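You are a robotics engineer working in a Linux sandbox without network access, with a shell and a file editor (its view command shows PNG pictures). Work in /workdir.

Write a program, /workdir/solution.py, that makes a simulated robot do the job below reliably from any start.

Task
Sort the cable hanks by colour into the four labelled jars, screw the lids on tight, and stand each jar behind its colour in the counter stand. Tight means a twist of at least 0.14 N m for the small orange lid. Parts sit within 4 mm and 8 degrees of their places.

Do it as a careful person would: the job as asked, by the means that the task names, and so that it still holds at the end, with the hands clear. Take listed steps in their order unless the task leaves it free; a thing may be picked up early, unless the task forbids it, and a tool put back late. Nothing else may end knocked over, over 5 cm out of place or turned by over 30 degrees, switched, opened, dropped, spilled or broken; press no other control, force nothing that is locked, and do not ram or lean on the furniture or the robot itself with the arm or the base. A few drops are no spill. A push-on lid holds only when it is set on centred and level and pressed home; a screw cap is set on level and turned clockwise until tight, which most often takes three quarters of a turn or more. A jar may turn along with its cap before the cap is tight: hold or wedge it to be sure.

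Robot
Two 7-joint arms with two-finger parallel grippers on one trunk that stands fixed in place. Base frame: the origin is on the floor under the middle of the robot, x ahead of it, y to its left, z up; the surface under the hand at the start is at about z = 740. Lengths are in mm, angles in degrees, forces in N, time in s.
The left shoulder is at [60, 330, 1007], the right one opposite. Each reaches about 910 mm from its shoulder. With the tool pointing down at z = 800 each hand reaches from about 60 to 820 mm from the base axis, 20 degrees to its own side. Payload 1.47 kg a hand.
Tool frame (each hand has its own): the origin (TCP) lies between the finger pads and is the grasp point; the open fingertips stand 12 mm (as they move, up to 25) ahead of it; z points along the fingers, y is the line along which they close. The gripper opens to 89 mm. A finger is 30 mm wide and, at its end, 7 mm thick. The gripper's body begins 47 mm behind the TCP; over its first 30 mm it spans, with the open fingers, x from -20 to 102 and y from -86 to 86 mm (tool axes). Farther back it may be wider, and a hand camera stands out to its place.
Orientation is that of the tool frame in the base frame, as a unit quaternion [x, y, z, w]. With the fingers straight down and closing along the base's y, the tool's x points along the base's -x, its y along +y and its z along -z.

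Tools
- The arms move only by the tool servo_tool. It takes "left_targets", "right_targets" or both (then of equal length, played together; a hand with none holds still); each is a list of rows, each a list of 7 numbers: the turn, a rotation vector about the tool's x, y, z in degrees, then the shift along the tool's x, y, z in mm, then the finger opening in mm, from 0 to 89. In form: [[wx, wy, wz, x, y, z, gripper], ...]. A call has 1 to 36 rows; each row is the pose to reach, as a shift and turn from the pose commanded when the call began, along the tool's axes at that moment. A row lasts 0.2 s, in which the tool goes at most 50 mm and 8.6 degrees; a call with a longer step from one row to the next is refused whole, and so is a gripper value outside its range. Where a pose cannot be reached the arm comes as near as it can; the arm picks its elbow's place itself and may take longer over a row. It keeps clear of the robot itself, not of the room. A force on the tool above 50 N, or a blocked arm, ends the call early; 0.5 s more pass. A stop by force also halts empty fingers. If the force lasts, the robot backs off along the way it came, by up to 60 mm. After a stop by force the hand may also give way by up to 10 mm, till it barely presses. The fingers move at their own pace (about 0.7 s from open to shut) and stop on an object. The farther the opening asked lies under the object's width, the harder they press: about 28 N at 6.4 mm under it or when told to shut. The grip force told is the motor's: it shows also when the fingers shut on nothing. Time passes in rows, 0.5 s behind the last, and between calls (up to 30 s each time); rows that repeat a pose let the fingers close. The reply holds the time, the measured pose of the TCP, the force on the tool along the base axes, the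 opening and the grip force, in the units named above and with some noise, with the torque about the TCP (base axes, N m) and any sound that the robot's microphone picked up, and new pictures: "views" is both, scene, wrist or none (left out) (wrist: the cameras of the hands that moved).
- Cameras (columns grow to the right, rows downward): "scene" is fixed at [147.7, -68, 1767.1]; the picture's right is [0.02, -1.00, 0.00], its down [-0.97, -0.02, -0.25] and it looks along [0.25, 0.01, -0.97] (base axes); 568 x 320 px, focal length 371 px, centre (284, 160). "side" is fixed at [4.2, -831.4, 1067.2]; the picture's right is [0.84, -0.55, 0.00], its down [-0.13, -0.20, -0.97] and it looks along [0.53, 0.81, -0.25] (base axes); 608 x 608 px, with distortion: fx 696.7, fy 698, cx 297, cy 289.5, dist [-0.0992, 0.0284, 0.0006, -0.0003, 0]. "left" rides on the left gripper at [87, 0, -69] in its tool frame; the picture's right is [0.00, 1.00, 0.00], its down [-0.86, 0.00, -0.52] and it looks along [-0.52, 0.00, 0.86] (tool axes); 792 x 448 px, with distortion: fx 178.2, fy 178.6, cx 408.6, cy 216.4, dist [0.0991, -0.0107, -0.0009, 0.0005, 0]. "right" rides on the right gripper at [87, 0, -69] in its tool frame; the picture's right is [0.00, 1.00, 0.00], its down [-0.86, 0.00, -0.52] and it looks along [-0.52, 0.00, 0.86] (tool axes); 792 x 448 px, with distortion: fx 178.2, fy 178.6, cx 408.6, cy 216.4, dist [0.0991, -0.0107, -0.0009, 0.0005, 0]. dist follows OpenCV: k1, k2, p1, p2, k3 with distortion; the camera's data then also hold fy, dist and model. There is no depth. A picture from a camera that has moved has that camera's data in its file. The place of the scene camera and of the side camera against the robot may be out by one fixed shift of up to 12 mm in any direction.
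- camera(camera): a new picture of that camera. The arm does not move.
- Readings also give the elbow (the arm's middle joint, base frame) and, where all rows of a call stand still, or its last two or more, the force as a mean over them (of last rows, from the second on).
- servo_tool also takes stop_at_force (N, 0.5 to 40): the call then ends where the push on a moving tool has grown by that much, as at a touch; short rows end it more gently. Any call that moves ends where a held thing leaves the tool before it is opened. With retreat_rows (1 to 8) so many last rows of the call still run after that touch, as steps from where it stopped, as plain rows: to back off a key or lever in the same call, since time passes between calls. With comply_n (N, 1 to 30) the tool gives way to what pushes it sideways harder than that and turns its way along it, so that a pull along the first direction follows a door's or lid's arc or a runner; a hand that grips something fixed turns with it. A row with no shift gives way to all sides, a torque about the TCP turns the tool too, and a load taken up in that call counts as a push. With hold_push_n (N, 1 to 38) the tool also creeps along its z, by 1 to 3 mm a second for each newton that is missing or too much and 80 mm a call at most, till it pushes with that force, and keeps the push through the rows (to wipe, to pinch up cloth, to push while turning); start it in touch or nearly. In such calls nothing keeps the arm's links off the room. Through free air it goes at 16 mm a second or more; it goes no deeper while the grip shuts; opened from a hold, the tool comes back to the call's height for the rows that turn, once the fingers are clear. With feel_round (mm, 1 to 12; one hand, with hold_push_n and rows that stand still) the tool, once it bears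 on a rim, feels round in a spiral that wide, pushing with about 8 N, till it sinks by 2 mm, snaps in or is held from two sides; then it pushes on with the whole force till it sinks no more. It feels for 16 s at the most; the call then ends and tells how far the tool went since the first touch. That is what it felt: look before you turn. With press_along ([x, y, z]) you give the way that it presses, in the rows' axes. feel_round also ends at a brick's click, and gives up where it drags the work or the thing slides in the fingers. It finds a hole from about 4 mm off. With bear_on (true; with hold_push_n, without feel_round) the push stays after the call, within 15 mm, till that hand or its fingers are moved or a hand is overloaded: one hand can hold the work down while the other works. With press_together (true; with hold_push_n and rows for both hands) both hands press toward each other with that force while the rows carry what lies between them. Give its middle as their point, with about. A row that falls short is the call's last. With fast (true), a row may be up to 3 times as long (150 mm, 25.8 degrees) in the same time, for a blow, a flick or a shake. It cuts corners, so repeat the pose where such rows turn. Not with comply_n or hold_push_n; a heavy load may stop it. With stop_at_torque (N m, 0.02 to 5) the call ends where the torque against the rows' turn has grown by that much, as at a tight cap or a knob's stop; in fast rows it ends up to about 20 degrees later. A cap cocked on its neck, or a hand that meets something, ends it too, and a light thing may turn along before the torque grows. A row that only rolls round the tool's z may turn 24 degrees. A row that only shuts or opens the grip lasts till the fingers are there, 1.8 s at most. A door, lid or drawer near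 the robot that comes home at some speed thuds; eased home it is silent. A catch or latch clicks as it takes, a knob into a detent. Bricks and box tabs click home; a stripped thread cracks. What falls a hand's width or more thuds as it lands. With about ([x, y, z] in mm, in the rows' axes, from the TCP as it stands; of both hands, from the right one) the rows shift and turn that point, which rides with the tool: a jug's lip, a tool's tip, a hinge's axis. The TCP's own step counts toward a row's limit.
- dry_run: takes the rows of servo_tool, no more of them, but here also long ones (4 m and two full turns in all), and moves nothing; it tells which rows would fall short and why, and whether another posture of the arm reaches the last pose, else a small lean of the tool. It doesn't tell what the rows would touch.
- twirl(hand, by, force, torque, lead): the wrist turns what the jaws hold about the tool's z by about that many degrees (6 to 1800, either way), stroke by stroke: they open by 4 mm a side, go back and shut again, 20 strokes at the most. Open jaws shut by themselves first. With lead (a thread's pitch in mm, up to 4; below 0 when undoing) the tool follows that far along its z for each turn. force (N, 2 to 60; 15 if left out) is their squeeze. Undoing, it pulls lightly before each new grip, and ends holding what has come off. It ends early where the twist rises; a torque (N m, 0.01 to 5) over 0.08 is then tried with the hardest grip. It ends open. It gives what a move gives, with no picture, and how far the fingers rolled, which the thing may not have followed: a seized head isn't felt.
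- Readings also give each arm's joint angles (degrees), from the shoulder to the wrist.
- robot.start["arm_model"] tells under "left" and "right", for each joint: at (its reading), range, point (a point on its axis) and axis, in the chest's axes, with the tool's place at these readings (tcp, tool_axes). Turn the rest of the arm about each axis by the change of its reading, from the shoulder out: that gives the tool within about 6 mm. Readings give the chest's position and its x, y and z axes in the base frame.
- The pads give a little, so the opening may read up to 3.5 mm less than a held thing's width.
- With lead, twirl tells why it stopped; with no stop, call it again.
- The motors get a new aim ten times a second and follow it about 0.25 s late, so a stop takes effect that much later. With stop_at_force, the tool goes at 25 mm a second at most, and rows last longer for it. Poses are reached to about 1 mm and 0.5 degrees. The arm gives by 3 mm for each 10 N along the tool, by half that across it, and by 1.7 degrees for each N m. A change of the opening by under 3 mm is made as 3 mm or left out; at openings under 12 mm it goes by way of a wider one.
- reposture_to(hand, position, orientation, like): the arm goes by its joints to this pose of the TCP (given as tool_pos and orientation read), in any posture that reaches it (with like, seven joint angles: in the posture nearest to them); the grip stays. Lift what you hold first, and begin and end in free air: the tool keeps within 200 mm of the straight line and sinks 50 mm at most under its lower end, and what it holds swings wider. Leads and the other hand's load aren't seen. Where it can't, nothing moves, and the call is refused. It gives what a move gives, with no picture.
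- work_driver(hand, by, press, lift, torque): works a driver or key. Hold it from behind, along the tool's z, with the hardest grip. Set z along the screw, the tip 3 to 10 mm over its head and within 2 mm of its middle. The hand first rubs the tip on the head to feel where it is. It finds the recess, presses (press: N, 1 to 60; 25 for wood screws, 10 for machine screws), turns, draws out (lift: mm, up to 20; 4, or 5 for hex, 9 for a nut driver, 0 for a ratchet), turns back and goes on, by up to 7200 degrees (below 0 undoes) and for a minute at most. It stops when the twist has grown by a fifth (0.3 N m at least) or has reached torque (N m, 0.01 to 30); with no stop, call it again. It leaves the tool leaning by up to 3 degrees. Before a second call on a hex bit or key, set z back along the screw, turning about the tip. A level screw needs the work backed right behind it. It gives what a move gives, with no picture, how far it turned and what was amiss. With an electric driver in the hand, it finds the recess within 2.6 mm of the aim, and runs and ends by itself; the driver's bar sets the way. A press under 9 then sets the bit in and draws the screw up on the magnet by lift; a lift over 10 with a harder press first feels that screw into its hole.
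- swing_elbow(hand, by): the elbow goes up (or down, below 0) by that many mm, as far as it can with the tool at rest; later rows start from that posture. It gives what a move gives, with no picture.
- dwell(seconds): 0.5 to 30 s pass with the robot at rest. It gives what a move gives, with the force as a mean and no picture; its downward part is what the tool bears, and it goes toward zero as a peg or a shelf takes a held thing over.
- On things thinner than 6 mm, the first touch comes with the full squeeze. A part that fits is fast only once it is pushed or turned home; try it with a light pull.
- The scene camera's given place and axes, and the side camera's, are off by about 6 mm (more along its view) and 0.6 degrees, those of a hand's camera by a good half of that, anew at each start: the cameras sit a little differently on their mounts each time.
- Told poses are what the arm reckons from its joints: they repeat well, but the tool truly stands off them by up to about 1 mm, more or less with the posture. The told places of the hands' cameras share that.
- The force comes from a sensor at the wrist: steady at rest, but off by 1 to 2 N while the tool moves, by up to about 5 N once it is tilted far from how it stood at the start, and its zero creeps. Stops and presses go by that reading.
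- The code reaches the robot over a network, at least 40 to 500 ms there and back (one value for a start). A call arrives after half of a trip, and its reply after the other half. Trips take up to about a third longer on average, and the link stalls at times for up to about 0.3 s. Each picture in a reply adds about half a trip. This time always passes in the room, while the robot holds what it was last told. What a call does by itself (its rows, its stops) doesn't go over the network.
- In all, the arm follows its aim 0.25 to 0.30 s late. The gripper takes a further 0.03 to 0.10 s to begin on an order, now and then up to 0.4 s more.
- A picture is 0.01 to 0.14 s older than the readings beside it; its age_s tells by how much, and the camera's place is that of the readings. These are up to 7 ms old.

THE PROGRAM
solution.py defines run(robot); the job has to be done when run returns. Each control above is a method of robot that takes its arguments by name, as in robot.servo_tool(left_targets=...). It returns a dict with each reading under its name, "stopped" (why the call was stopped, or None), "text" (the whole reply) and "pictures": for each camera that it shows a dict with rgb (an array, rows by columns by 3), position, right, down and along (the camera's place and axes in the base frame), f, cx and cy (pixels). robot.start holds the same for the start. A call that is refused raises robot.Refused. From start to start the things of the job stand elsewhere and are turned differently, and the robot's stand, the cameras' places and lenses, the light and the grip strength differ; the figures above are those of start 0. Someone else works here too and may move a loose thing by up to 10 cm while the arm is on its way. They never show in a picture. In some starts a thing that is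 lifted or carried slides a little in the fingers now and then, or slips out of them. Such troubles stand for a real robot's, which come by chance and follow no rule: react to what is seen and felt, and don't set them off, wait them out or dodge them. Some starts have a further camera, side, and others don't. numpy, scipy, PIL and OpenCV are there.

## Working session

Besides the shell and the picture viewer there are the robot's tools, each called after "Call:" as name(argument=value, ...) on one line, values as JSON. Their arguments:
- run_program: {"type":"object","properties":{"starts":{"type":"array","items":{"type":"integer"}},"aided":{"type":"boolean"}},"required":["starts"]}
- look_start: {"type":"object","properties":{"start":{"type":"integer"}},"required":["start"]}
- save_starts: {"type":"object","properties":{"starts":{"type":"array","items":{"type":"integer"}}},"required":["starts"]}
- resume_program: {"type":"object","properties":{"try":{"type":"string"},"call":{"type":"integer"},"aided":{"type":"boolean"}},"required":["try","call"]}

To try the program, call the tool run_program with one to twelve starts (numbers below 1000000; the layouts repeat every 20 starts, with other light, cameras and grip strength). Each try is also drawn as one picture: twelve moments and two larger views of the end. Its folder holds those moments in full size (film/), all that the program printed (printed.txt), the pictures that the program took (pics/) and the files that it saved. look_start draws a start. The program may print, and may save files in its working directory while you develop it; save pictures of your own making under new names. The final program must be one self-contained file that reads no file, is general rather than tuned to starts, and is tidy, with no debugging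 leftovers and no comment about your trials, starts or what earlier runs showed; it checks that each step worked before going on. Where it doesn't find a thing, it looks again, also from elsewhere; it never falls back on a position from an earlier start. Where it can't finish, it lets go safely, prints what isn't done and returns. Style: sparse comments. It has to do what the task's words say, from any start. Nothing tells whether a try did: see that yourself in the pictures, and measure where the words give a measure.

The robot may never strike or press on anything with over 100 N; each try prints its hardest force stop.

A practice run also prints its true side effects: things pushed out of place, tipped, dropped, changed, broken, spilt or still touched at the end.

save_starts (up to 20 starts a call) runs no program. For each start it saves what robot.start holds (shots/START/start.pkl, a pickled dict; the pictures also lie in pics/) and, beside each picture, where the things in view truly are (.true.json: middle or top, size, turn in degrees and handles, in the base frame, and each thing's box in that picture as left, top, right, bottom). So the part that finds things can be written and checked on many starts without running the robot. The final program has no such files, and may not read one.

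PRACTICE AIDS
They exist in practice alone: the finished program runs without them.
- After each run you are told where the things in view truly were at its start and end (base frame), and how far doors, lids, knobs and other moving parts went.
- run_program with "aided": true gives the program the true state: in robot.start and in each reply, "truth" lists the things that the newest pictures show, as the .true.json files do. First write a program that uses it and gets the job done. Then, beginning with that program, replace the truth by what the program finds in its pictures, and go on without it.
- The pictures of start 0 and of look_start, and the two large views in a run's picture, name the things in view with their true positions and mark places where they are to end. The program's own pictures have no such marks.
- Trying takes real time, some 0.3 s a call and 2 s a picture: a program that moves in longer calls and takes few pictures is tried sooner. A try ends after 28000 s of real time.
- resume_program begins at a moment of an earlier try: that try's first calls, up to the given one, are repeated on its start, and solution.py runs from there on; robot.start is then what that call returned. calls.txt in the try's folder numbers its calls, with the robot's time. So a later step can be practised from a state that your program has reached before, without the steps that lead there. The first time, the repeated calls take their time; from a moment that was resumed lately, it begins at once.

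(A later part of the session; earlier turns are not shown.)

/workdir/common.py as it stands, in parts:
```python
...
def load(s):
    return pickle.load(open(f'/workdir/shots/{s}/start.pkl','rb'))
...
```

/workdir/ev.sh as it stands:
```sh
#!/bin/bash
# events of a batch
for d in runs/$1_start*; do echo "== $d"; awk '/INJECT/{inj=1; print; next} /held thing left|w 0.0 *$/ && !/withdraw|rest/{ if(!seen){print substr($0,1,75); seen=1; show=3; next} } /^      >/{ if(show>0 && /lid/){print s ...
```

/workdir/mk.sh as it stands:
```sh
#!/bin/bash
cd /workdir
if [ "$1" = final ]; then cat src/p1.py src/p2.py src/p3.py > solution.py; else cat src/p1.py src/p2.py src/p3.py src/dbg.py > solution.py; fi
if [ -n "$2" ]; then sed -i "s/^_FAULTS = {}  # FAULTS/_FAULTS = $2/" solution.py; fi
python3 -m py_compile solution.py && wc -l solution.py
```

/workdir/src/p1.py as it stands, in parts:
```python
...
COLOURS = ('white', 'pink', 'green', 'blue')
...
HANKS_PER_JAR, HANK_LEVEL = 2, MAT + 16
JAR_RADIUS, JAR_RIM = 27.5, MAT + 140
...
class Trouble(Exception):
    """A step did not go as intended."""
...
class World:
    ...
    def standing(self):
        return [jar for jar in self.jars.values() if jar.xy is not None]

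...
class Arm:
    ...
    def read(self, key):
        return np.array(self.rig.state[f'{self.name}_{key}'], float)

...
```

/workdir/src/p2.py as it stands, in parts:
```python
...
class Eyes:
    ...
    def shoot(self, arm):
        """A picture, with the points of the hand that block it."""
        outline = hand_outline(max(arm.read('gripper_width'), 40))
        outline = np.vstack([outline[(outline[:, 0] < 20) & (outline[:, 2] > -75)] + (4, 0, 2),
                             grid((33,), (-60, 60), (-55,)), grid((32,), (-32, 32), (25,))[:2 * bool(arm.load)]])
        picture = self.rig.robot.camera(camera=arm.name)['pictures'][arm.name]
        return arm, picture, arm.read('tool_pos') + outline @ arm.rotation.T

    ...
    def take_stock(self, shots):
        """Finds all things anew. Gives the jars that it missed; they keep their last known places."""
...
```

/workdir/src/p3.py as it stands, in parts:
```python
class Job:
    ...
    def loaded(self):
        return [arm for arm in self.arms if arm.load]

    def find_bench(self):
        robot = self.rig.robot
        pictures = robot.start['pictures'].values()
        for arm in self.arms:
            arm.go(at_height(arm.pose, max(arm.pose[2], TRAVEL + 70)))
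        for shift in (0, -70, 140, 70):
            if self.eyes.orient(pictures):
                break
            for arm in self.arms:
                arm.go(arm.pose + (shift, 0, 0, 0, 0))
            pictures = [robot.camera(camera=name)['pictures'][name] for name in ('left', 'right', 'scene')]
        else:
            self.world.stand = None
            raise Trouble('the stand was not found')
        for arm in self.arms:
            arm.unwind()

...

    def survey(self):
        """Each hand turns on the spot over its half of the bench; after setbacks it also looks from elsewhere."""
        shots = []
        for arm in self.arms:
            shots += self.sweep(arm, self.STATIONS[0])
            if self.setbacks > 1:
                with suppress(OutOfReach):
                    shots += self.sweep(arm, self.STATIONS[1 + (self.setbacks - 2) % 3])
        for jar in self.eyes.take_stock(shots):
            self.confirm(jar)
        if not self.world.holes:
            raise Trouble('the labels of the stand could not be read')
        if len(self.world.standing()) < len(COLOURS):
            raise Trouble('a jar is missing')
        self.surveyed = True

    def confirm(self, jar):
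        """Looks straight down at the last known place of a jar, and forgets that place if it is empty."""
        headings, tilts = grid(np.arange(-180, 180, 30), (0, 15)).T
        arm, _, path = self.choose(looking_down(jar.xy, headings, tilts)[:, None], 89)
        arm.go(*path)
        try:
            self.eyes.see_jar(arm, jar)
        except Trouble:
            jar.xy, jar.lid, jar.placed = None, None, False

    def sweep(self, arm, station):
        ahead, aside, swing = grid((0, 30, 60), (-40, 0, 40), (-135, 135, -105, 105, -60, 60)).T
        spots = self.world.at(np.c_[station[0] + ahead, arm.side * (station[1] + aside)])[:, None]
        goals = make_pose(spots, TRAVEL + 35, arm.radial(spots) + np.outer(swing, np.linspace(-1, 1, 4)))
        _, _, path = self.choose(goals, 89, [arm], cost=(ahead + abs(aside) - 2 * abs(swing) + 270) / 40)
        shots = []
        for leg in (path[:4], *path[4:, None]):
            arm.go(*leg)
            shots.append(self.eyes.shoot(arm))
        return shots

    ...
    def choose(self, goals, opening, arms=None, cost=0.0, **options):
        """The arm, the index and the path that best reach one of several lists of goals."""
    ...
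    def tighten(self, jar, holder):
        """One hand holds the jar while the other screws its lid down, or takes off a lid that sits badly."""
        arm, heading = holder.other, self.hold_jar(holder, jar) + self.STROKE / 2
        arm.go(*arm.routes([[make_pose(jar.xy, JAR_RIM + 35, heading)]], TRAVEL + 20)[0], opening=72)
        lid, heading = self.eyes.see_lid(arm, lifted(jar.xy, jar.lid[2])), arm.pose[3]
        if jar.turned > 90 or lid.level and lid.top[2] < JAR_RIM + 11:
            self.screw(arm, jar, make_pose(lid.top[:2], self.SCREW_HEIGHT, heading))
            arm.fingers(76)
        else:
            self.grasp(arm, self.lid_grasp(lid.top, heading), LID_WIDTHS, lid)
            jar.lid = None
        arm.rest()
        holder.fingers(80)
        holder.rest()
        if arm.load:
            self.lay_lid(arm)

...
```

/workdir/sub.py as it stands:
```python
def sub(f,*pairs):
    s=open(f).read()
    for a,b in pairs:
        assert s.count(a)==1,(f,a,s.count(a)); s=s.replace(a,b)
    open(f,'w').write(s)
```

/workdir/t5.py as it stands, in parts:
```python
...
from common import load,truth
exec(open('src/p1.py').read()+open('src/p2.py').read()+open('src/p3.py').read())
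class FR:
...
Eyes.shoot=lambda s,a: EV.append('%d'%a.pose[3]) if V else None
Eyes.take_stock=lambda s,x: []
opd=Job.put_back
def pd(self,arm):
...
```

```bash
cd /workdir; cat > e5.py <<'E'
from sub import sub
s=open('src/p3.py').read()
a=s.index('    def survey(self):'); b=s.index('    def confirm(self')
s=s[:a]+'''    def survey(self):
        """Each hand turns on the spot over its half of the bench, and looks from elsewhere while a thing is missing."""
        shots = []
        for station in self.STATIONS:
            for arm in self.arms:
                with suppress(*[OutOfReach] * bool(shots)):
                    shots += self.sweep(arm, station)
            for jar in self.eyes.take_stock(shots):
                self.confirm(jar)
            if self.all_found():
                break
        if not self.world.holes:
            raise Trouble('the labels of the stand could not be read')
        if len(self.world.standing()) < len(COLOURS):
            raise Trouble('a jar is missing')
        self.surveyed = True

    def all_found(self):
        world, jars, held = self.world, self.world.standing(), [type(arm.load.thing) for arm in self.loaded()]
        lids = len(world.lids) + held.count(Lid) + sum(jar.lid is not None for jar in jars)
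        hanks = len(world.hanks) + held.count(Hank) + sum(jar.hanks for jar in jars)
        return world.holes and min(len(jars), lids, hanks // HANKS_PER_JAR) >= len(COLOURS)

'''+s[b:]
open('src/p3.py','w').write(s)
sub('src/p3.py',
('''            for arm in self.arms:
                with suppress(*[OutOfReach] * bool(shots)):
                    shots += self.sweep(arm, station)
''','''            for arm in self.arms:
                shots += self.sweep(arm, station)
'''),
('''        _, _, path = self.choose(goals, 89, [arm], cost=(ahead + abs(aside) - 2 * abs(swing) + 270) / 40)
        shots = []
''','''        try:
            _, _, path = self.choose(goals, 89, [arm], cost=(ahead + abs(aside) - 2 * abs(swing) + 270) / 40)
        except OutOfReach:
            return [self.eyes.shoot(arm)]
        shots = []
'''),
('''        if jar.turned > 90 or lid.level and lid.top[2] < JAR_RIM + 11:''',
 '''        if jar.turned > 90 or lid.level and lid.top[2] < JAR_RIM + 11 and self.setbacks < 3:'''))
sub('t5.py',("Eyes.take_stock=lambda s,x: []","Eyes.take_stock=lambda s,x: []\nJob.all_found=lambda s: True"))
E
python3 e5.py; ./mk.sh
```

```text
1527 solution.py
```

Call:
run_program(starts=[260,284,302,305,307,332,369,370,371,374,375,376], aided=true)

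```text
start 260: the program ran to its end; ended at 1153 s after 531 calls; force stops 0; side effects: none; picture: runs/021_start260/film.png
truly, at the start (base frame, mm): white labelled jar middle [473.0, -260.0, 818.0], turned -90.0 degrees; white cable hank middle [444.0, 255.0, 762.0], turned 94.0 degrees; white cable hank middle [506.0, -385.0, 762.0], turned 94.0 degrees; pink labelled jar middle [473.0, 130.0, 818.0], turned -65.0 degrees; pink cable hank middle [320.0, 255.0, 762.0], turned 94.0 degrees; pink cable hank middle [382.0, -385.0, 762.0], turned 94.0 degrees; green labelled jar middle [418.0, -165.0, 818.0], turned -40.0 degrees; green cable hank middle [506.0, 255.0, 762.0], turned 94.0 degrees; green cable hank middle [320.0, -385.0, 762.0], turned 94.0 degrees; blue labelled jar middle [418.0, 35.0, 818.0], turned -15.0 degrees; blue cable hank middle [382.0, 255.0, 762.0], turned 94.0 degrees; blue cable hank middle [444.0, -385.0, 762.0], turned 94.0 degrees; small orange lid middle [328.0, 70.0, 756.0], turned 90.0 degrees; small orange lid middle [328.0, -20.0, 756.0], turned 120.0 degrees; small orange lid middle [316.0, -126.0, 756.0], turned 83.0 degrees; small orange lid middle [328.0, -200.0, 756.0], turned -180.0 degrees
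truly, at the end (base frame, mm): white labelled jar middle [548.0, 50.0, 826.0], turned -120.0 degrees; white cable hank middle [541.0, 57.0, 815.0], turned -43.0 degrees; white cable hank middle [555.0, 51.0, 814.0], turned -180.0 degrees; pink labelled jar middle [549.0, -27.0, 826.0], turned -66.0 degrees; pink cable hank middle [553.0, -23.0, 814.0], turned 1.0 degrees; pink cable hank middle [537.0, -25.0, 816.0], turned 7.0 degrees; green labelled jar middle [548.0, -103.0, 826.0], turned -71.0 degrees; green cable hank middle [539.0, -106.0, 816.0], turned -11.0 degrees; green cable hank middle [554.0, -92.0, 816.0], turned -105.0 degrees; blue labelled jar middle [549.0, -178.0, 826.0], turned 44.0 degrees; blue cable hank middle [541.0, -180.0, 816.0], turned 164.0 degrees; blue cable hank middle [556.0, -179.0, 817.0], turned -13.0 degrees; small orange lid middle [549.0, -178.0, 891.0], turned 64.0 degrees; small orange lid middle [549.0, -27.0, 891.0], turned 98.0 degrees; small orange lid middle [548.0, -103.0, 891.0], turned -34.0 degrees; small orange lid middle [548.0, 50.0, 891.0], turned 126.0 degrees

start 284: the program ran to its end; ended at 1228 s after 543 calls; force stops 0; side effects: none; picture: runs/021_start284/film.png
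truly, at the start (base frame, mm): white labelled jar middle [423.0, -110.0, 818.0], turned -90.0 degrees; white cable hank middle [394.0, 405.0, 762.0], turned 94.0 degrees; white cable hank middle [456.0, -235.0, 762.0], turned 94.0 degrees; pink labelled jar middle [434.0, 292.0, 818.0], turned -74.0 degrees; pink cable hank middle [270.0, 405.0, 762.0], turned 94.0 degrees; pink cable hank middle [332.0, -235.0, 762.0], turned 94.0 degrees; green labelled jar middle [368.0, -15.0, 818.0], turned -40.0 degrees; green cable hank middle [456.0, 405.0, 762.0], turned 94.0 degrees; green cable hank middle [270.0, -235.0, 762.0], turned 94.0 degrees; blue labelled jar middle [368.0, 185.0, 818.0], turned -15.0 degrees; blue cable hank middle [332.0, 405.0, 762.0], turned 94.0 degrees; blue cable hank middle [394.0, -235.0, 762.0], turned 94.0 degrees; small orange lid middle [278.0, 220.0, 756.0], turned 90.0 degrees; small orange lid middle [278.0, 130.0, 756.0], turned 120.0 degrees; small orange lid middle [278.0, 40.0, 756.0], turned 150.0 degrees; small orange lid middle [278.0, -50.0, 756.0], turned 180.0 degrees
truly, at the end (base frame, mm): white labelled jar middle [499.0, 200.0, 826.0], turned -144.0 degrees; white cable hank middle [496.0, 194.0, 816.0], turned -136.0 degrees; white cable hank middle [503.0, 207.0, 817.0], turned 46.0 degrees; pink labelled jar middle [499.0, 122.0, 826.0], turned -132.0 degrees; pink cable hank middle [495.0, 132.0, 815.0], turned -64.0 degrees; pink cable hank middle [504.0, 118.0, 817.0], turned -34.0 degrees; green labelled jar middle [497.0, 47.0, 826.0], turned 17.0 degrees; green cable hank middle [485.0, 46.0, 816.0], turned -28.0 degrees; green cable hank middle [501.0, 46.0, 815.0], turned -121.0 degrees; blue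 labelled jar middle [498.0, -30.0, 826.0], turned 20.0 degrees; blue cable hank middle [490.0, -22.0, 816.0], turned -77.0 degrees; blue cable hank middle [500.0, -33.0, 815.0], turned -21.0 degrees; small orange lid middle [498.0, -30.0, 891.0], turned -28.0 degrees; small orange lid middle [499.0, 122.0, 891.0], turned 65.0 degrees; small orange lid middle [497.0, 47.0, 891.0], turned 153.0 degrees; small orange lid middle [499.0, 200.0, 891.0], turned 34.0 degrees

start 302: the program ran to its end; ended at 998 s after 567 calls; force stops 0; side effects: none; picture: runs/021_start302/film.png
truly, at the start (base frame, mm): white labelled jar middle [523.0, -110.0, 818.0], turned -90.0 degrees; white cable hank middle [494.0, 405.0, 762.0], turned 94.0 degrees; white cable hank middle [556.0, -235.0, 762.0], turned 94.0 degrees; pink labelled jar middle [523.0, 280.0, 818.0], turned -65.0 degrees; pink cable hank middle [370.0, 405.0, 762.0], turned 94.0 degrees; pink cable hank middle [432.0, -235.0, 762.0], turned 94.0 degrees; green labelled jar middle [468.0, -15.0, 818.0], turned -40.0 degrees; green cable hank middle [556.0, 405.0, 762.0], turned 94.0 degrees; green cable hank middle [370.0, -235.0, 762.0], turned 94.0 degrees; blue labelled jar middle [468.0, 185.0, 818.0], turned -15.0 degrees; blue cable hank middle [432.0, 405.0, 762.0], turned 94.0 degrees; blue cable hank middle [494.0, -235.0, 762.0], turned 94.0 degrees; small orange lid middle [369.0, 231.0, 756.0], turned 165.0 degrees; small orange lid middle [378.0, 130.0, 756.0], turned 120.0 degrees; small orange lid middle [378.0, 40.0, 756.0], turned 150.0 degrees; small orange lid middle [378.0, -50.0, 756.0], turned -180.0 degrees
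truly, at the end (base frame, mm): white labelled jar middle [599.0, 200.0, 826.0], turned -150.0 degrees; white cable hank middle [609.0, 204.0, 815.0], turned -156.0 degrees; white cable hank middle [596.0, 192.0, 817.0], turned -137.0 degrees; pink labelled jar middle [598.0, 123.0, 826.0], turned -35.0 degrees; pink cable hank middle [588.0, 117.0, 815.0], turned 33.0 degrees; pink cable hank middle [601.0, 128.0, 817.0], turned 53.0 degrees; green labelled jar middle [600.0, 47.0, 826.0], turned -11.0 degrees; green cable hank middle [602.0, 61.0, 816.0], turned 95.0 degrees; green cable hank middle [599.0, 43.0, 815.0], turned 43.0 degrees; blue labelled jar middle [599.0, -29.0, 826.0], turned 28.0 degrees; blue cable hank middle [588.0, -20.0, 816.0], turned 162.0 degrees; blue cable hank middle [602.0, -29.0, 814.0], turned -37.0 degrees; small orange lid middle [599.0, -29.0, 891.0], turned 77.0 degrees; small orange lid middle [598.0, 123.0, 891.0], turned 62.0 degrees; small orange lid middle [600.0, 47.0, 891.0], turned 95.0 degrees; small orange lid middle [599.0, 200.0, 891.0], turned 38.0 degrees
Setback: the lid is not where it was.

start 305: the program ran to its end; ended at 982 s after 565 calls; force stops 0; side effects: none; picture: runs/021_start305/film.png
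truly, at the start (base frame, mm): white labelled jar middle [523.0, -210.0, 818.0], turned -90.0 degrees; white cable hank middle [494.0, 305.0, 762.0], turned 94.0 degrees; white cable hank middle [556.0, -335.0, 762.0], turned 94.0 degrees; pink labelled jar middle [523.0, 180.0, 818.0], turned -65.0 degrees; pink cable hank middle [370.0, 305.0, 762.0], turned 94.0 degrees; pink cable hank middle [432.0, -335.0, 762.0], turned 94.0 degrees; green labelled jar middle [486.0, -115.0, 818.0], turned 88.0 degrees; green cable hank middle [556.0, 305.0, 762.0], turned 94.0 degrees; green cable hank middle [370.0, -335.0, 762.0], turned 94.0 degrees; blue labelled jar middle [468.0, 85.0, 818.0], turned -15.0 degrees; blue cable hank middle [432.0, 305.0, 762.0], turned 94.0 degrees; blue cable hank middle [494.0, -335.0, 762.0], turned 94.0 degrees; small orange lid middle [378.0, 120.0, 756.0], turned 90.0 degrees; small orange lid middle [378.0, 30.0, 756.0], turned 120.0 degrees; small orange lid middle [378.0, -60.0, 756.0], turned 150.0 degrees; small orange lid middle [378.0, -150.0, 756.0], turned -180.0 degrees
truly, at the end (base frame, mm): white labelled jar middle [599.0, 99.0, 826.0], turned -29.0 degrees; white cable hank middle [599.0, 90.0, 816.0], turned 41.0 degrees; white cable hank middle [595.0, 111.0, 816.0], turned -51.0 degrees; pink labelled jar middle [600.0, 22.0, 826.0], turned -96.0 degrees; pink cable hank middle [602.0, 16.0, 814.0], turned -102.0 degrees; pink cable hank middle [604.0, 35.0, 816.0], turned -79.0 degrees; green labelled jar middle [597.0, -53.0, 826.0], turned 59.0 degrees; green cable hank middle [609.0, -47.0, 816.0], turned 34.0 degrees; green cable hank middle [596.0, -56.0, 815.0], turned -158.0 degrees; blue labelled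 jar middle [599.0, -128.0, 826.0], turned 14.0 degrees; blue cable hank middle [595.0, -125.0, 816.0], turned 133.0 degrees; blue cable hank middle [607.0, -133.0, 817.0], turned -47.0 degrees; small orange lid middle [599.0, -128.0, 891.0], turned 35.0 degrees; small orange lid middle [600.0, 22.0, 891.0], turned 59.0 degrees; small orange lid middle [597.0, -53.0, 891.0], turned 33.0 degrees; small orange lid middle [599.0, 99.0, 891.0], turned 156.0 degrees

start 307: the program ran to its end; ended at 1049 s after 513 calls; force stops 0; side effects: none; picture: runs/021_start307/film.png
truly, at the start (base frame, mm): white labelled jar middle [574.0, -319.0, 818.0], turned -90.0 degrees; white cable hank middle [544.0, 205.0, 762.0], turned 94.0 degrees; white cable hank middle [606.0, -435.0, 762.0], turned 94.0 degrees; pink labelled jar middle [573.0, 80.0, 818.0], turned -65.0 degrees; pink cable hank middle [420.0, 205.0, 762.0], turned 94.0 degrees; pink cable hank middle [482.0, -435.0, 762.0], turned 94.0 degrees; green labelled jar middle [524.0, -229.0, 818.0], turned 81.0 degrees; green cable hank middle [606.0, 205.0, 762.0], turned 94.0 degrees; green cable hank middle [420.0, -435.0, 762.0], turned 94.0 degrees; blue labelled jar middle [518.0, -15.0, 818.0], turned -15.0 degrees; blue cable hank middle [482.0, 205.0, 762.0], turned 94.0 degrees; blue cable hank middle [544.0, -435.0, 762.0], turned 94.0 degrees; small orange lid middle [428.0, 20.0, 756.0], turned 90.0 degrees; small orange lid middle [428.0, -70.0, 756.0], turned 120.0 degrees; small orange lid middle [428.0, -160.0, 756.0], turned 150.0 degrees; small orange lid middle [428.0, -250.0, 756.0], turned -180.0 degrees
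truly, at the end (base frame, mm): white labelled jar middle [648.0, 0.0, 826.0], turned -59.0 degrees; white cable hank middle [644.0, 8.0, 815.0], turned -62.0 degrees; white cable hank middle [657.0, -3.0, 817.0], turned -47.0 degrees; pink labelled jar middle [649.0, -77.0, 826.0], turned -88.0 degrees; pink cable hank middle [642.0, -71.0, 815.0], turned -36.0 degrees; pink cable hank middle [657.0, -75.0, 816.0], turned -52.0 degrees; green labelled jar middle [648.0, -154.0, 826.0], turned 54.0 degrees; green cable hank middle [647.0, -144.0, 815.0], turned -81.0 degrees; green cable hank middle [654.0, -158.0, 816.0], turned -96.0 degrees; blue labelled jar middle [647.0, -228.0, 826.0], turned 44.0 degrees; blue cable hank middle [648.0, -238.0, 816.0], turned 109.0 degrees; blue cable hank middle [640.0, -223.0, 815.0], turned -42.0 degrees; small orange lid middle [647.0, -228.0, 891.0], turned 65.0 degrees; small orange lid middle [649.0, -77.0, 891.0], turned 58.0 degrees; small orange lid middle [648.0, -154.0, 891.0], turned 41.0 degrees; small orange lid middle [648.0, 0.0, 891.0], turned 129.0 degrees

start 332: the program ran to its end; ended at 1079 s after 605 calls; force stops 0; side effects: none; picture: runs/021_start332/film.png
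truly, at the start (base frame, mm): white labelled jar middle [573.0, -110.0, 818.0], turned -90.0 degrees; white cable hank middle [544.0, 405.0, 762.0], turned 94.0 degrees; white cable hank middle [606.0, -235.0, 762.0], turned 94.0 degrees; pink labelled jar middle [563.0, 295.0, 818.0], turned 76.0 degrees; pink cable hank middle [420.0, 405.0, 762.0], turned 94.0 degrees; pink cable hank middle [482.0, -235.0, 762.0], turned 94.0 degrees; green labelled jar middle [518.0, -15.0, 818.0], turned -40.0 degrees; green cable hank middle [606.0, 405.0, 762.0], turned 94.0 degrees; green cable hank middle [420.0, -235.0, 762.0], turned 94.0 degrees; blue labelled jar middle [518.0, 185.0, 818.0], turned -15.0 degrees; blue cable hank middle [482.0, 405.0, 762.0], turned 94.0 degrees; blue cable hank middle [544.0, -235.0, 762.0], turned 94.0 degrees; small orange lid middle [428.0, 220.0, 756.0], turned 90.0 degrees; small orange lid middle [428.0, 130.0, 756.0], turned 120.0 degrees; small orange lid middle [428.0, 40.0, 756.0], turned 150.0 degrees; small orange lid middle [428.0, -50.0, 756.0], turned -180.0 degrees
truly, at the end (base frame, mm): white labelled jar middle [649.0, 199.0, 826.0], turned -149.0 degrees; white cable hank middle [657.0, 207.0, 815.0], turned -131.0 degrees; white cable hank middle [645.0, 194.0, 816.0], turned -105.0 degrees; pink labelled jar middle [650.0, 125.0, 826.0], turned 17.0 degrees; pink cable hank middle [663.0, 121.0, 816.0], turned 2.0 degrees; pink cable hank middle [649.0, 131.0, 816.0], turned -7.0 degrees; green labelled jar middle [650.0, 48.0, 826.0], turned -10.0 degrees; green cable hank middle [653.0, 42.0, 816.0], turned 13.0 degrees; green cable hank middle [650.0, 61.0, 816.0], turned -85.0 degrees; blue labelled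 jar middle [648.0, -29.0, 826.0], turned 44.0 degrees; blue cable hank middle [643.0, -39.0, 815.0], turned 64.0 degrees; blue cable hank middle [649.0, -26.0, 817.0], turned 103.0 degrees; small orange lid middle [650.0, 125.0, 891.0], turned -54.0 degrees; small orange lid middle [648.0, -29.0, 891.0], turned 96.0 degrees; small orange lid middle [649.0, 199.0, 891.0], turned -56.0 degrees; small orange lid middle [650.0, 48.0, 891.0], turned 132.0 degrees
Setback: the lid is not where it was.
Setback: the green jar has moved.

start 369: the program ran to its end; ended at 976 s after 554 calls; force stops 0; side effects: none; picture: runs/021_start369/film.png
truly, at the start (base frame, mm): white labelled jar middle [573.0, -310.0, 818.0], turned -90.0 degrees; white cable hank middle [544.0, 205.0, 762.0], turned 94.0 degrees; white cable hank middle [606.0, -435.0, 762.0], turned 94.0 degrees; pink labelled jar middle [560.0, 85.0, 818.0], turned 75.0 degrees; pink cable hank middle [420.0, 205.0, 762.0], turned 94.0 degrees; pink cable hank middle [482.0, -435.0, 762.0], turned 94.0 degrees; green labelled jar middle [518.0, -215.0, 818.0], turned -40.0 degrees; green cable hank middle [606.0, 205.0, 762.0], turned 94.0 degrees; green cable hank middle [420.0, -435.0, 762.0], turned 94.0 degrees; blue labelled jar middle [518.0, -15.0, 818.0], turned -15.0 degrees; blue cable hank middle [482.0, 205.0, 762.0], turned 94.0 degrees; blue cable hank middle [544.0, -435.0, 762.0], turned 94.0 degrees; small orange lid middle [428.0, 20.0, 756.0], turned 90.0 degrees; small orange lid middle [428.0, -70.0, 756.0], turned 120.0 degrees; small orange lid middle [428.0, -160.0, 756.0], turned 150.0 degrees; small orange lid middle [428.0, -250.0, 756.0], turned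 -180.0 degrees
truly, at the end (base frame, mm): white labelled jar middle [647.0, -1.0, 826.0], turned -106.0 degrees; white cable hank middle [647.0, 10.0, 815.0], turned -89.0 degrees; white cable hank middle [653.0, -6.0, 816.0], turned -107.0 degrees; pink labelled jar middle [649.0, -76.0, 826.0], turned 74.0 degrees; pink cable hank middle [652.0, -86.0, 816.0], turned 70.0 degrees; pink cable hank middle [639.0, -70.0, 816.0], turned -11.0 degrees; green labelled jar middle [647.0, -153.0, 826.0], turned -71.0 degrees; green cable hank middle [642.0, -155.0, 815.0], turned 7.0 degrees; green cable hank middle [654.0, -145.0, 815.0], turned -125.0 degrees; blue labelled jar middle [647.0, -230.0, 826.0], turned 16.0 degrees; blue cable hank middle [636.0, -227.0, 815.0], turned -16.0 degrees; blue cable hank middle [652.0, -224.0, 817.0], turned 26.0 degrees; small orange lid middle [649.0, -76.0, 891.0], turned 1.0 degrees; small orange lid middle [647.0, -230.0, 891.0], turned 68.0 degrees; small orange lid middle [647.0, -153.0, 891.0], turned 36.0 degrees; small orange lid middle [647.0, -1.0, 891.0], turned 37.0 degrees

start 370: the program ran to its end; ended at 1023 s after 527 calls; force stops 0; side effects: none; picture: runs/021_start370/film.png
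truly, at the start (base frame, mm): white labelled jar middle [591.0, -266.0, 818.0], turned 100.0 degrees; white cable hank middle [544.0, 255.0, 762.0], turned 94.0 degrees; white cable hank middle [606.0, -385.0, 762.0], turned 94.0 degrees; pink labelled jar middle [573.0, 130.0, 818.0], turned -65.0 degrees; pink cable hank middle [420.0, 255.0, 762.0], turned 94.0 degrees; pink cable hank middle [482.0, -385.0, 762.0], turned 94.0 degrees; green labelled jar middle [518.0, -165.0, 818.0], turned -40.0 degrees; green cable hank middle [606.0, 255.0, 762.0], turned 94.0 degrees; green cable hank middle [420.0, -385.0, 762.0], turned 94.0 degrees; blue labelled jar middle [518.0, 35.0, 818.0], turned -15.0 degrees; blue cable hank middle [482.0, 255.0, 762.0], turned 94.0 degrees; blue cable hank middle [544.0, -385.0, 762.0], turned 94.0 degrees; small orange lid middle [431.0, 89.0, 756.0], turned 4.0 degrees; small orange lid middle [428.0, -20.0, 756.0], turned 120.0 degrees; small orange lid middle [428.0, -110.0, 756.0], turned 150.0 degrees; small orange lid middle [428.0, -200.0, 756.0], turned -180.0 degrees
truly, at the end (base frame, mm): white labelled jar middle [648.0, 51.0, 826.0], turned 102.0 degrees; white cable hank middle [646.0, 60.0, 815.0], turned -79.0 degrees; white cable hank middle [658.0, 45.0, 817.0], turned -76.0 degrees; pink labelled jar middle [649.0, -28.0, 826.0], turned -96.0 degrees; pink cable hank middle [646.0, -40.0, 816.0], turned 45.0 degrees; pink cable hank middle [644.0, -20.0, 816.0], turned -33.0 degrees; green labelled jar middle [648.0, -102.0, 826.0], turned -70.0 degrees; green cable hank middle [652.0, -91.0, 815.0], turned -106.0 degrees; green cable hank middle [652.0, -108.0, 817.0], turned -83.0 degrees; blue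 labelled jar middle [647.0, -178.0, 826.0], turned 23.0 degrees; blue cable hank middle [643.0, -187.0, 815.0], turned 67.0 degrees; blue cable hank middle [646.0, -173.0, 816.0], turned 26.0 degrees; small orange lid middle [647.0, -178.0, 891.0], turned -55.0 degrees; small orange lid middle [649.0, -28.0, 891.0], turned 66.0 degrees; small orange lid middle [648.0, -102.0, 891.0], turned 35.0 degrees; small orange lid middle [648.0, 51.0, 891.0], turned 2.0 degrees

start 371: the program ran to its end; ended at 931 s after 529 calls; force stops 0; side effects: none; picture: runs/021_start371/film.png
truly, at the start (base frame, mm): white labelled jar middle [573.0, -310.0, 818.0], turned -90.0 degrees; white cable hank middle [544.0, 205.0, 762.0], turned 94.0 degrees; white cable hank middle [606.0, -435.0, 762.0], turned 94.0 degrees; pink labelled jar middle [573.0, 80.0, 818.0], turned -65.0 degrees; pink cable hank middle [420.0, 205.0, 762.0], turned 94.0 degrees; pink cable hank middle [482.0, -435.0, 762.0], turned 94.0 degrees; green labelled jar middle [518.0, -215.0, 818.0], turned -40.0 degrees; green cable hank middle [606.0, 205.0, 762.0], turned 94.0 degrees; green cable hank middle [420.0, -435.0, 762.0], turned 94.0 degrees; blue labelled jar middle [518.0, -15.0, 818.0], turned -15.0 degrees; blue cable hank middle [482.0, 205.0, 762.0], turned 94.0 degrees; blue cable hank middle [544.0, -435.0, 762.0], turned 94.0 degrees; small orange lid middle [428.0, 20.0, 756.0], turned 90.0 degrees; small orange lid middle [428.0, -70.0, 756.0], turned 120.0 degrees; small orange lid middle [428.0, -160.0, 756.0], turned 150.0 degrees; small orange lid middle [428.0, -250.0, 756.0], turned -180.0 degrees
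truly, at the end (base frame, mm): white labelled jar middle [649.0, 0.0, 826.0], turned -132.0 degrees; white cable hank middle [646.0, -6.0, 815.0], turned -32.0 degrees; white cable hank middle [659.0, 6.0, 816.0], turned -138.0 degrees; pink labelled jar middle [649.0, -75.0, 826.0], turned -101.0 degrees; pink cable hank middle [658.0, -66.0, 817.0], turned 35.0 degrees; pink cable hank middle [647.0, -76.0, 815.0], turned -83.0 degrees; green labelled jar middle [648.0, -152.0, 826.0], turned -64.0 degrees; green cable hank middle [649.0, -141.0, 815.0], turned -91.0 degrees; green cable hank middle [651.0, -155.0, 817.0], turned -86.0 degrees; blue labelled jar middle [649.0, -228.0, 826.0], turned 34.0 degrees; blue cable hank middle [640.0, -220.0, 816.0], turned 146.0 degrees; blue cable hank middle [652.0, -229.0, 815.0], turned -10.0 degrees; small orange lid middle [649.0, -75.0, 891.0], turned -25.0 degrees; small orange lid middle [649.0, -228.0, 891.0], turned 92.0 degrees; small orange lid middle [648.0, -152.0, 891.0], turned 38.0 degrees; small orange lid middle [649.0, 0.0, 891.0], turned 40.0 degrees

start 374: the program ran to its end; ended at 923 s after 527 calls; force stops 0; side effects: none; picture: runs/021_start374/film.png
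truly, at the start (base frame, mm): white labelled jar middle [481.0, -177.0, 818.0], turned -91.0 degrees; white cable hank middle [444.0, 355.0, 762.0], turned 94.0 degrees; white cable hank middle [506.0, -285.0, 762.0], turned 94.0 degrees; pink labelled jar middle [473.0, 230.0, 818.0], turned -65.0 degrees; pink cable hank middle [320.0, 355.0, 762.0], turned 94.0 degrees; pink cable hank middle [382.0, -285.0, 762.0], turned 94.0 degrees; green labelled jar middle [418.0, -65.0, 818.0], turned -40.0 degrees; green cable hank middle [506.0, 355.0, 762.0], turned 94.0 degrees; green cable hank middle [320.0, -285.0, 762.0], turned 94.0 degrees; blue labelled jar middle [418.0, 135.0, 818.0], turned -15.0 degrees; blue cable hank middle [382.0, 355.0, 762.0], turned 94.0 degrees; blue cable hank middle [444.0, -285.0, 762.0], turned 94.0 degrees; small orange lid middle [328.0, 170.0, 756.0], turned 90.0 degrees; small orange lid middle [328.0, 80.0, 756.0], turned 120.0 degrees; small orange lid middle [328.0, -10.0, 756.0], turned 150.0 degrees; small orange lid middle [328.0, -100.0, 756.0], turned -180.0 degrees
truly, at the end (base frame, mm): white labelled jar middle [548.0, 150.0, 826.0], turned -149.0 degrees; white cable hank middle [538.0, 149.0, 816.0], turned 169.0 degrees; white cable hank middle [559.0, 156.0, 816.0], turned -131.0 degrees; pink labelled jar middle [548.0, 73.0, 826.0], turned -78.0 degrees; pink cable hank middle [537.0, 75.0, 815.0], turned -6.0 degrees; pink cable hank middle [553.0, 78.0, 816.0], turned -22.0 degrees; green labelled jar middle [548.0, -4.0, 826.0], turned -70.0 degrees; green cable hank middle [542.0, 1.0, 816.0], turned 41.0 degrees; green cable hank middle [551.0, -15.0, 816.0], turned -85.0 degrees; blue labelled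 jar middle [548.0, -79.0, 826.0], turned 12.0 degrees; blue cable hank middle [539.0, -75.0, 816.0], turned 139.0 degrees; blue cable hank middle [551.0, -82.0, 815.0], turned -44.0 degrees; small orange lid middle [548.0, 73.0, 891.0], turned -85.0 degrees; small orange lid middle [548.0, -79.0, 891.0], turned 60.0 degrees; small orange lid middle [548.0, 150.0, 891.0], turned -55.0 degrees; small orange lid middle [548.0, -4.0, 891.0], turned 65.0 degrees

start 375: the program ran to its end; ended at 1025 s after 571 calls; force stops 0; side effects: none; picture: runs/021_start375/film.png
truly, at the start (base frame, mm): white labelled jar middle [456.0, -217.0, 818.0], turned -145.0 degrees; white cable hank middle [444.0, 305.0, 762.0], turned 94.0 degrees; white cable hank middle [506.0, -335.0, 762.0], turned 94.0 degrees; pink labelled jar middle [473.0, 180.0, 818.0], turned -65.0 degrees; pink cable hank middle [320.0, 305.0, 762.0], turned 94.0 degrees; pink cable hank middle [382.0, -335.0, 762.0], turned 94.0 degrees; green labelled jar middle [418.0, -115.0, 818.0], turned -40.0 degrees; green cable hank middle [506.0, 305.0, 762.0], turned 94.0 degrees; green cable hank middle [320.0, -335.0, 762.0], turned 94.0 degrees; blue labelled jar middle [418.0, 85.0, 818.0], turned -15.0 degrees; blue cable hank middle [382.0, 305.0, 762.0], turned 94.0 degrees; blue cable hank middle [444.0, -335.0, 762.0], turned 94.0 degrees; small orange lid middle [328.0, 120.0, 756.0], turned 90.0 degrees; small orange lid middle [328.0, 30.0, 756.0], turned 120.0 degrees; small orange lid middle [328.0, -60.0, 756.0], turned 150.0 degrees; small orange lid middle [328.0, -150.0, 756.0], turned -180.0 degrees
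truly, at the end (base frame, mm): white labelled jar middle [547.0, 100.0, 826.0], turned -175.0 degrees; white cable hank middle [559.0, 102.0, 816.0], turned -2.0 degrees; white cable hank middle [545.0, 100.0, 815.0], turned 176.0 degrees; pink labelled jar middle [549.0, 24.0, 826.0], turned -118.0 degrees; pink cable hank middle [543.0, 31.0, 814.0], turned 90.0 degrees; pink cable hank middle [551.0, 15.0, 817.0], turned -85.0 degrees; green labelled jar middle [547.0, -53.0, 826.0], turned -70.0 degrees; green cable hank middle [543.0, -47.0, 816.0], turned 28.0 degrees; green cable hank middle [550.0, -64.0, 816.0], turned -88.0 degrees; blue labelled jar middle [547.0, -128.0, 826.0], turned -45.0 degrees; blue cable hank middle [555.0, -117.0, 816.0], turned 69.0 degrees; blue cable hank middle [548.0, -132.0, 815.0], turned -122.0 degrees; small orange lid middle [549.0, 24.0, 891.0], turned -84.0 degrees; small orange lid middle [547.0, -128.0, 891.0], turned 5.0 degrees; small orange lid middle [547.0, -53.0, 891.0], turned 38.0 degrees; small orange lid middle [547.0, 100.0, 891.0], turned 6.0 degrees
Setback: the lid is not where it was.
Setback: the blue jar has moved.

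start 376: the program ran to its end; ended at 986 s after 542 calls; force stops 0; side effects: none; picture: runs/021_start376/film.png
truly, at the start (base frame, mm): white labelled jar middle [573.0, -160.0, 818.0], turned -90.0 degrees; white cable hank middle [544.0, 355.0, 762.0], turned 94.0 degrees; white cable hank middle [606.0, -285.0, 762.0], turned 94.0 degrees; pink labelled jar middle [572.0, 248.0, 818.0], turned 104.0 degrees; pink cable hank middle [420.0, 355.0, 762.0], turned 94.0 degrees; pink cable hank middle [482.0, -285.0, 762.0], turned 94.0 degrees; green labelled jar middle [518.0, -65.0, 818.0], turned -40.0 degrees; green cable hank middle [606.0, 355.0, 762.0], turned 94.0 degrees; green cable hank middle [420.0, -285.0, 762.0], turned 94.0 degrees; blue labelled jar middle [518.0, 135.0, 818.0], turned -15.0 degrees; blue cable hank middle [482.0, 355.0, 762.0], turned 94.0 degrees; blue cable hank middle [544.0, -285.0, 762.0], turned 94.0 degrees; small orange lid middle [428.0, 170.0, 756.0], turned 90.0 degrees; small orange lid middle [428.0, 80.0, 756.0], turned 120.0 degrees; small orange lid middle [428.0, -10.0, 756.0], turned 150.0 degrees; small orange lid middle [428.0, -100.0, 756.0], turned 180.0 degrees
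truly, at the end (base frame, mm): white labelled jar middle [648.0, 148.0, 826.0], turned -91.0 degrees; white cable hank middle [640.0, 146.0, 815.0], turned 13.0 degrees; white cable hank middle [652.0, 157.0, 815.0], turned -114.0 degrees; pink labelled jar middle [649.0, 72.0, 826.0], turned 74.0 degrees; pink cable hank middle [641.0, 81.0, 815.0], turned -47.0 degrees; pink cable hank middle [650.0, 69.0, 816.0], turned -14.0 degrees; green labelled jar middle [650.0, -4.0, 826.0], turned -11.0 degrees; green cable hank middle [641.0, -6.0, 815.0], turned 15.0 degrees; green cable hank middle [653.0, 5.0, 816.0], turned 56.0 degrees; blue labelled jar middle [647.0, -79.0, 826.0], turned 17.0 degrees; blue cable hank middle [638.0, -85.0, 815.0], turned 38.0 degrees; blue cable hank middle [647.0, -73.0, 816.0], turned 16.0 degrees; small orange lid middle [649.0, 72.0, 891.0], turned 34.0 degrees; small orange lid middle [647.0, -79.0, 891.0], turned 66.0 degrees; small orange lid middle [648.0, 148.0, 891.0], turned 7.0 degrees; small orange lid middle [650.0, -4.0, 891.0], turned 123.0 degrees
```

```bash
cd /workdir && ./ev.sh 021 | head -60; wc -l src/*.py; grep -n -B6 "has moved" runs/021_start{332,375}/log.txt | cut -c1-260
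```

```text
== runs/021_start260
== runs/021_start284
== runs/021_start302
PRINT Setback: the lid is not where it was.
== runs/021_start305
== runs/021_start307
== runs/021_start332
   OFF
PRINT Setback: the lid is not where it was.
PRINT Setback: the green jar has moved.
== runs/021_start369
== runs/021_start370
== runs/021_start371
== runs/021_start374
== runs/021_start375
PRINT Setback: the lid is not where it was.
PRINT Setback: the blue jar has moved.
== runs/021_start376
   45 src/aid.py
  100 src/dbg.py
  429 src/p1.py
  422 src/p2.py
   16 src/p2_oldrim.py
  576 src/p3.py
 1588 total
runs/021_start332/log.txt-394-      > green cable hank [528.0 14.0 808.0] yaw -104.0 tilt 1 rel [0 30 231]
runs/021_start332/log.txt-395-      > small orange lid [521.0 1.0 888.0] yaw -172.0 tilt 0 rel [2 16 150]
runs/021_start332/log.txt-396-260 t501.1 cap_jar/rest/unwind r [428.0 -404.1 1038.8 -0.0 0.1] q [-2 -20 -8 125 -3 75 -9] F [0.0 0.2 0.2] T [-0.04 0.00 0.00] w 71.8 
runs/021_start332/log.txt-397-   HOLD 0.6s green left
runs/021_start332/log.txt-398-261 t505.6 tighten/hold_jar/go l [465.6 -30.9 1003.0 17.1 15.0] q [26 8 22 104 -19 63 73] F [-0.2 -0.3 -0.5] T [0.05 -0.04 0.01] w 80.3 
runs/021_start332/log.txt-399-262 t0.0 PIC hold_jar-see_jar l
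runs/021_start332/log.txt:400:PRINT Setback: the green jar has moved.
--
runs/021_start375/log.txt-698-492 t884.5 stand_jar/let_go/fingers l [548.6 24.3 892.2 -90.2 0.0] q [27 24 6 97 -3 59 -56] F [-0.3 0.0 0.5] T [-0.01 -0.02 0.00] w 72.6 
runs/021_start375/log.txt-699-493 t886.1 stand_jar/go l [548.5 24.1 988.4 -90.2 -0.0] q [26 20 7 88 -3 72 -56] F [-0.5 -0.1 0.8] T [0.00 -0.06 -0.01] w 72.6 
runs/021_start375/log.txt-700-494 t887.1 choose/rest/go l [548.4 24.6 1036.8 -90.2 0.2] q [26 20 7 80 -2 80 -57] F [-0.6 -0.2 -0.1] T [0.03 -0.07 -0.01] w 71.8 
runs/021_start375/log.txt-701-495 t889.2 choose/rest/unwind l [329.7 476.6 1037.7 -0.0 0.0] q [-6 -36 -17 136 -10 79 -18] F [0.1 0.0 0.5] T [-0.02 0.02 0.00] w 72.6 
runs/021_start375/log.txt-702-496 t893.7 stand_jar/fetch_jar/go r [358.9 35.1 1003.2 40.1 -0.1] q [27 -1 23 112 0 69 10] F [0.2 0.1 0.6] T [0.00 0.01 -0.01] w 75.6 
runs/021_start375/log.txt-703-497 t0.0 PIC fetch_jar-see_jar r
runs/021_start375/log.txt:704:PRINT Setback: the blue jar has moved.
```

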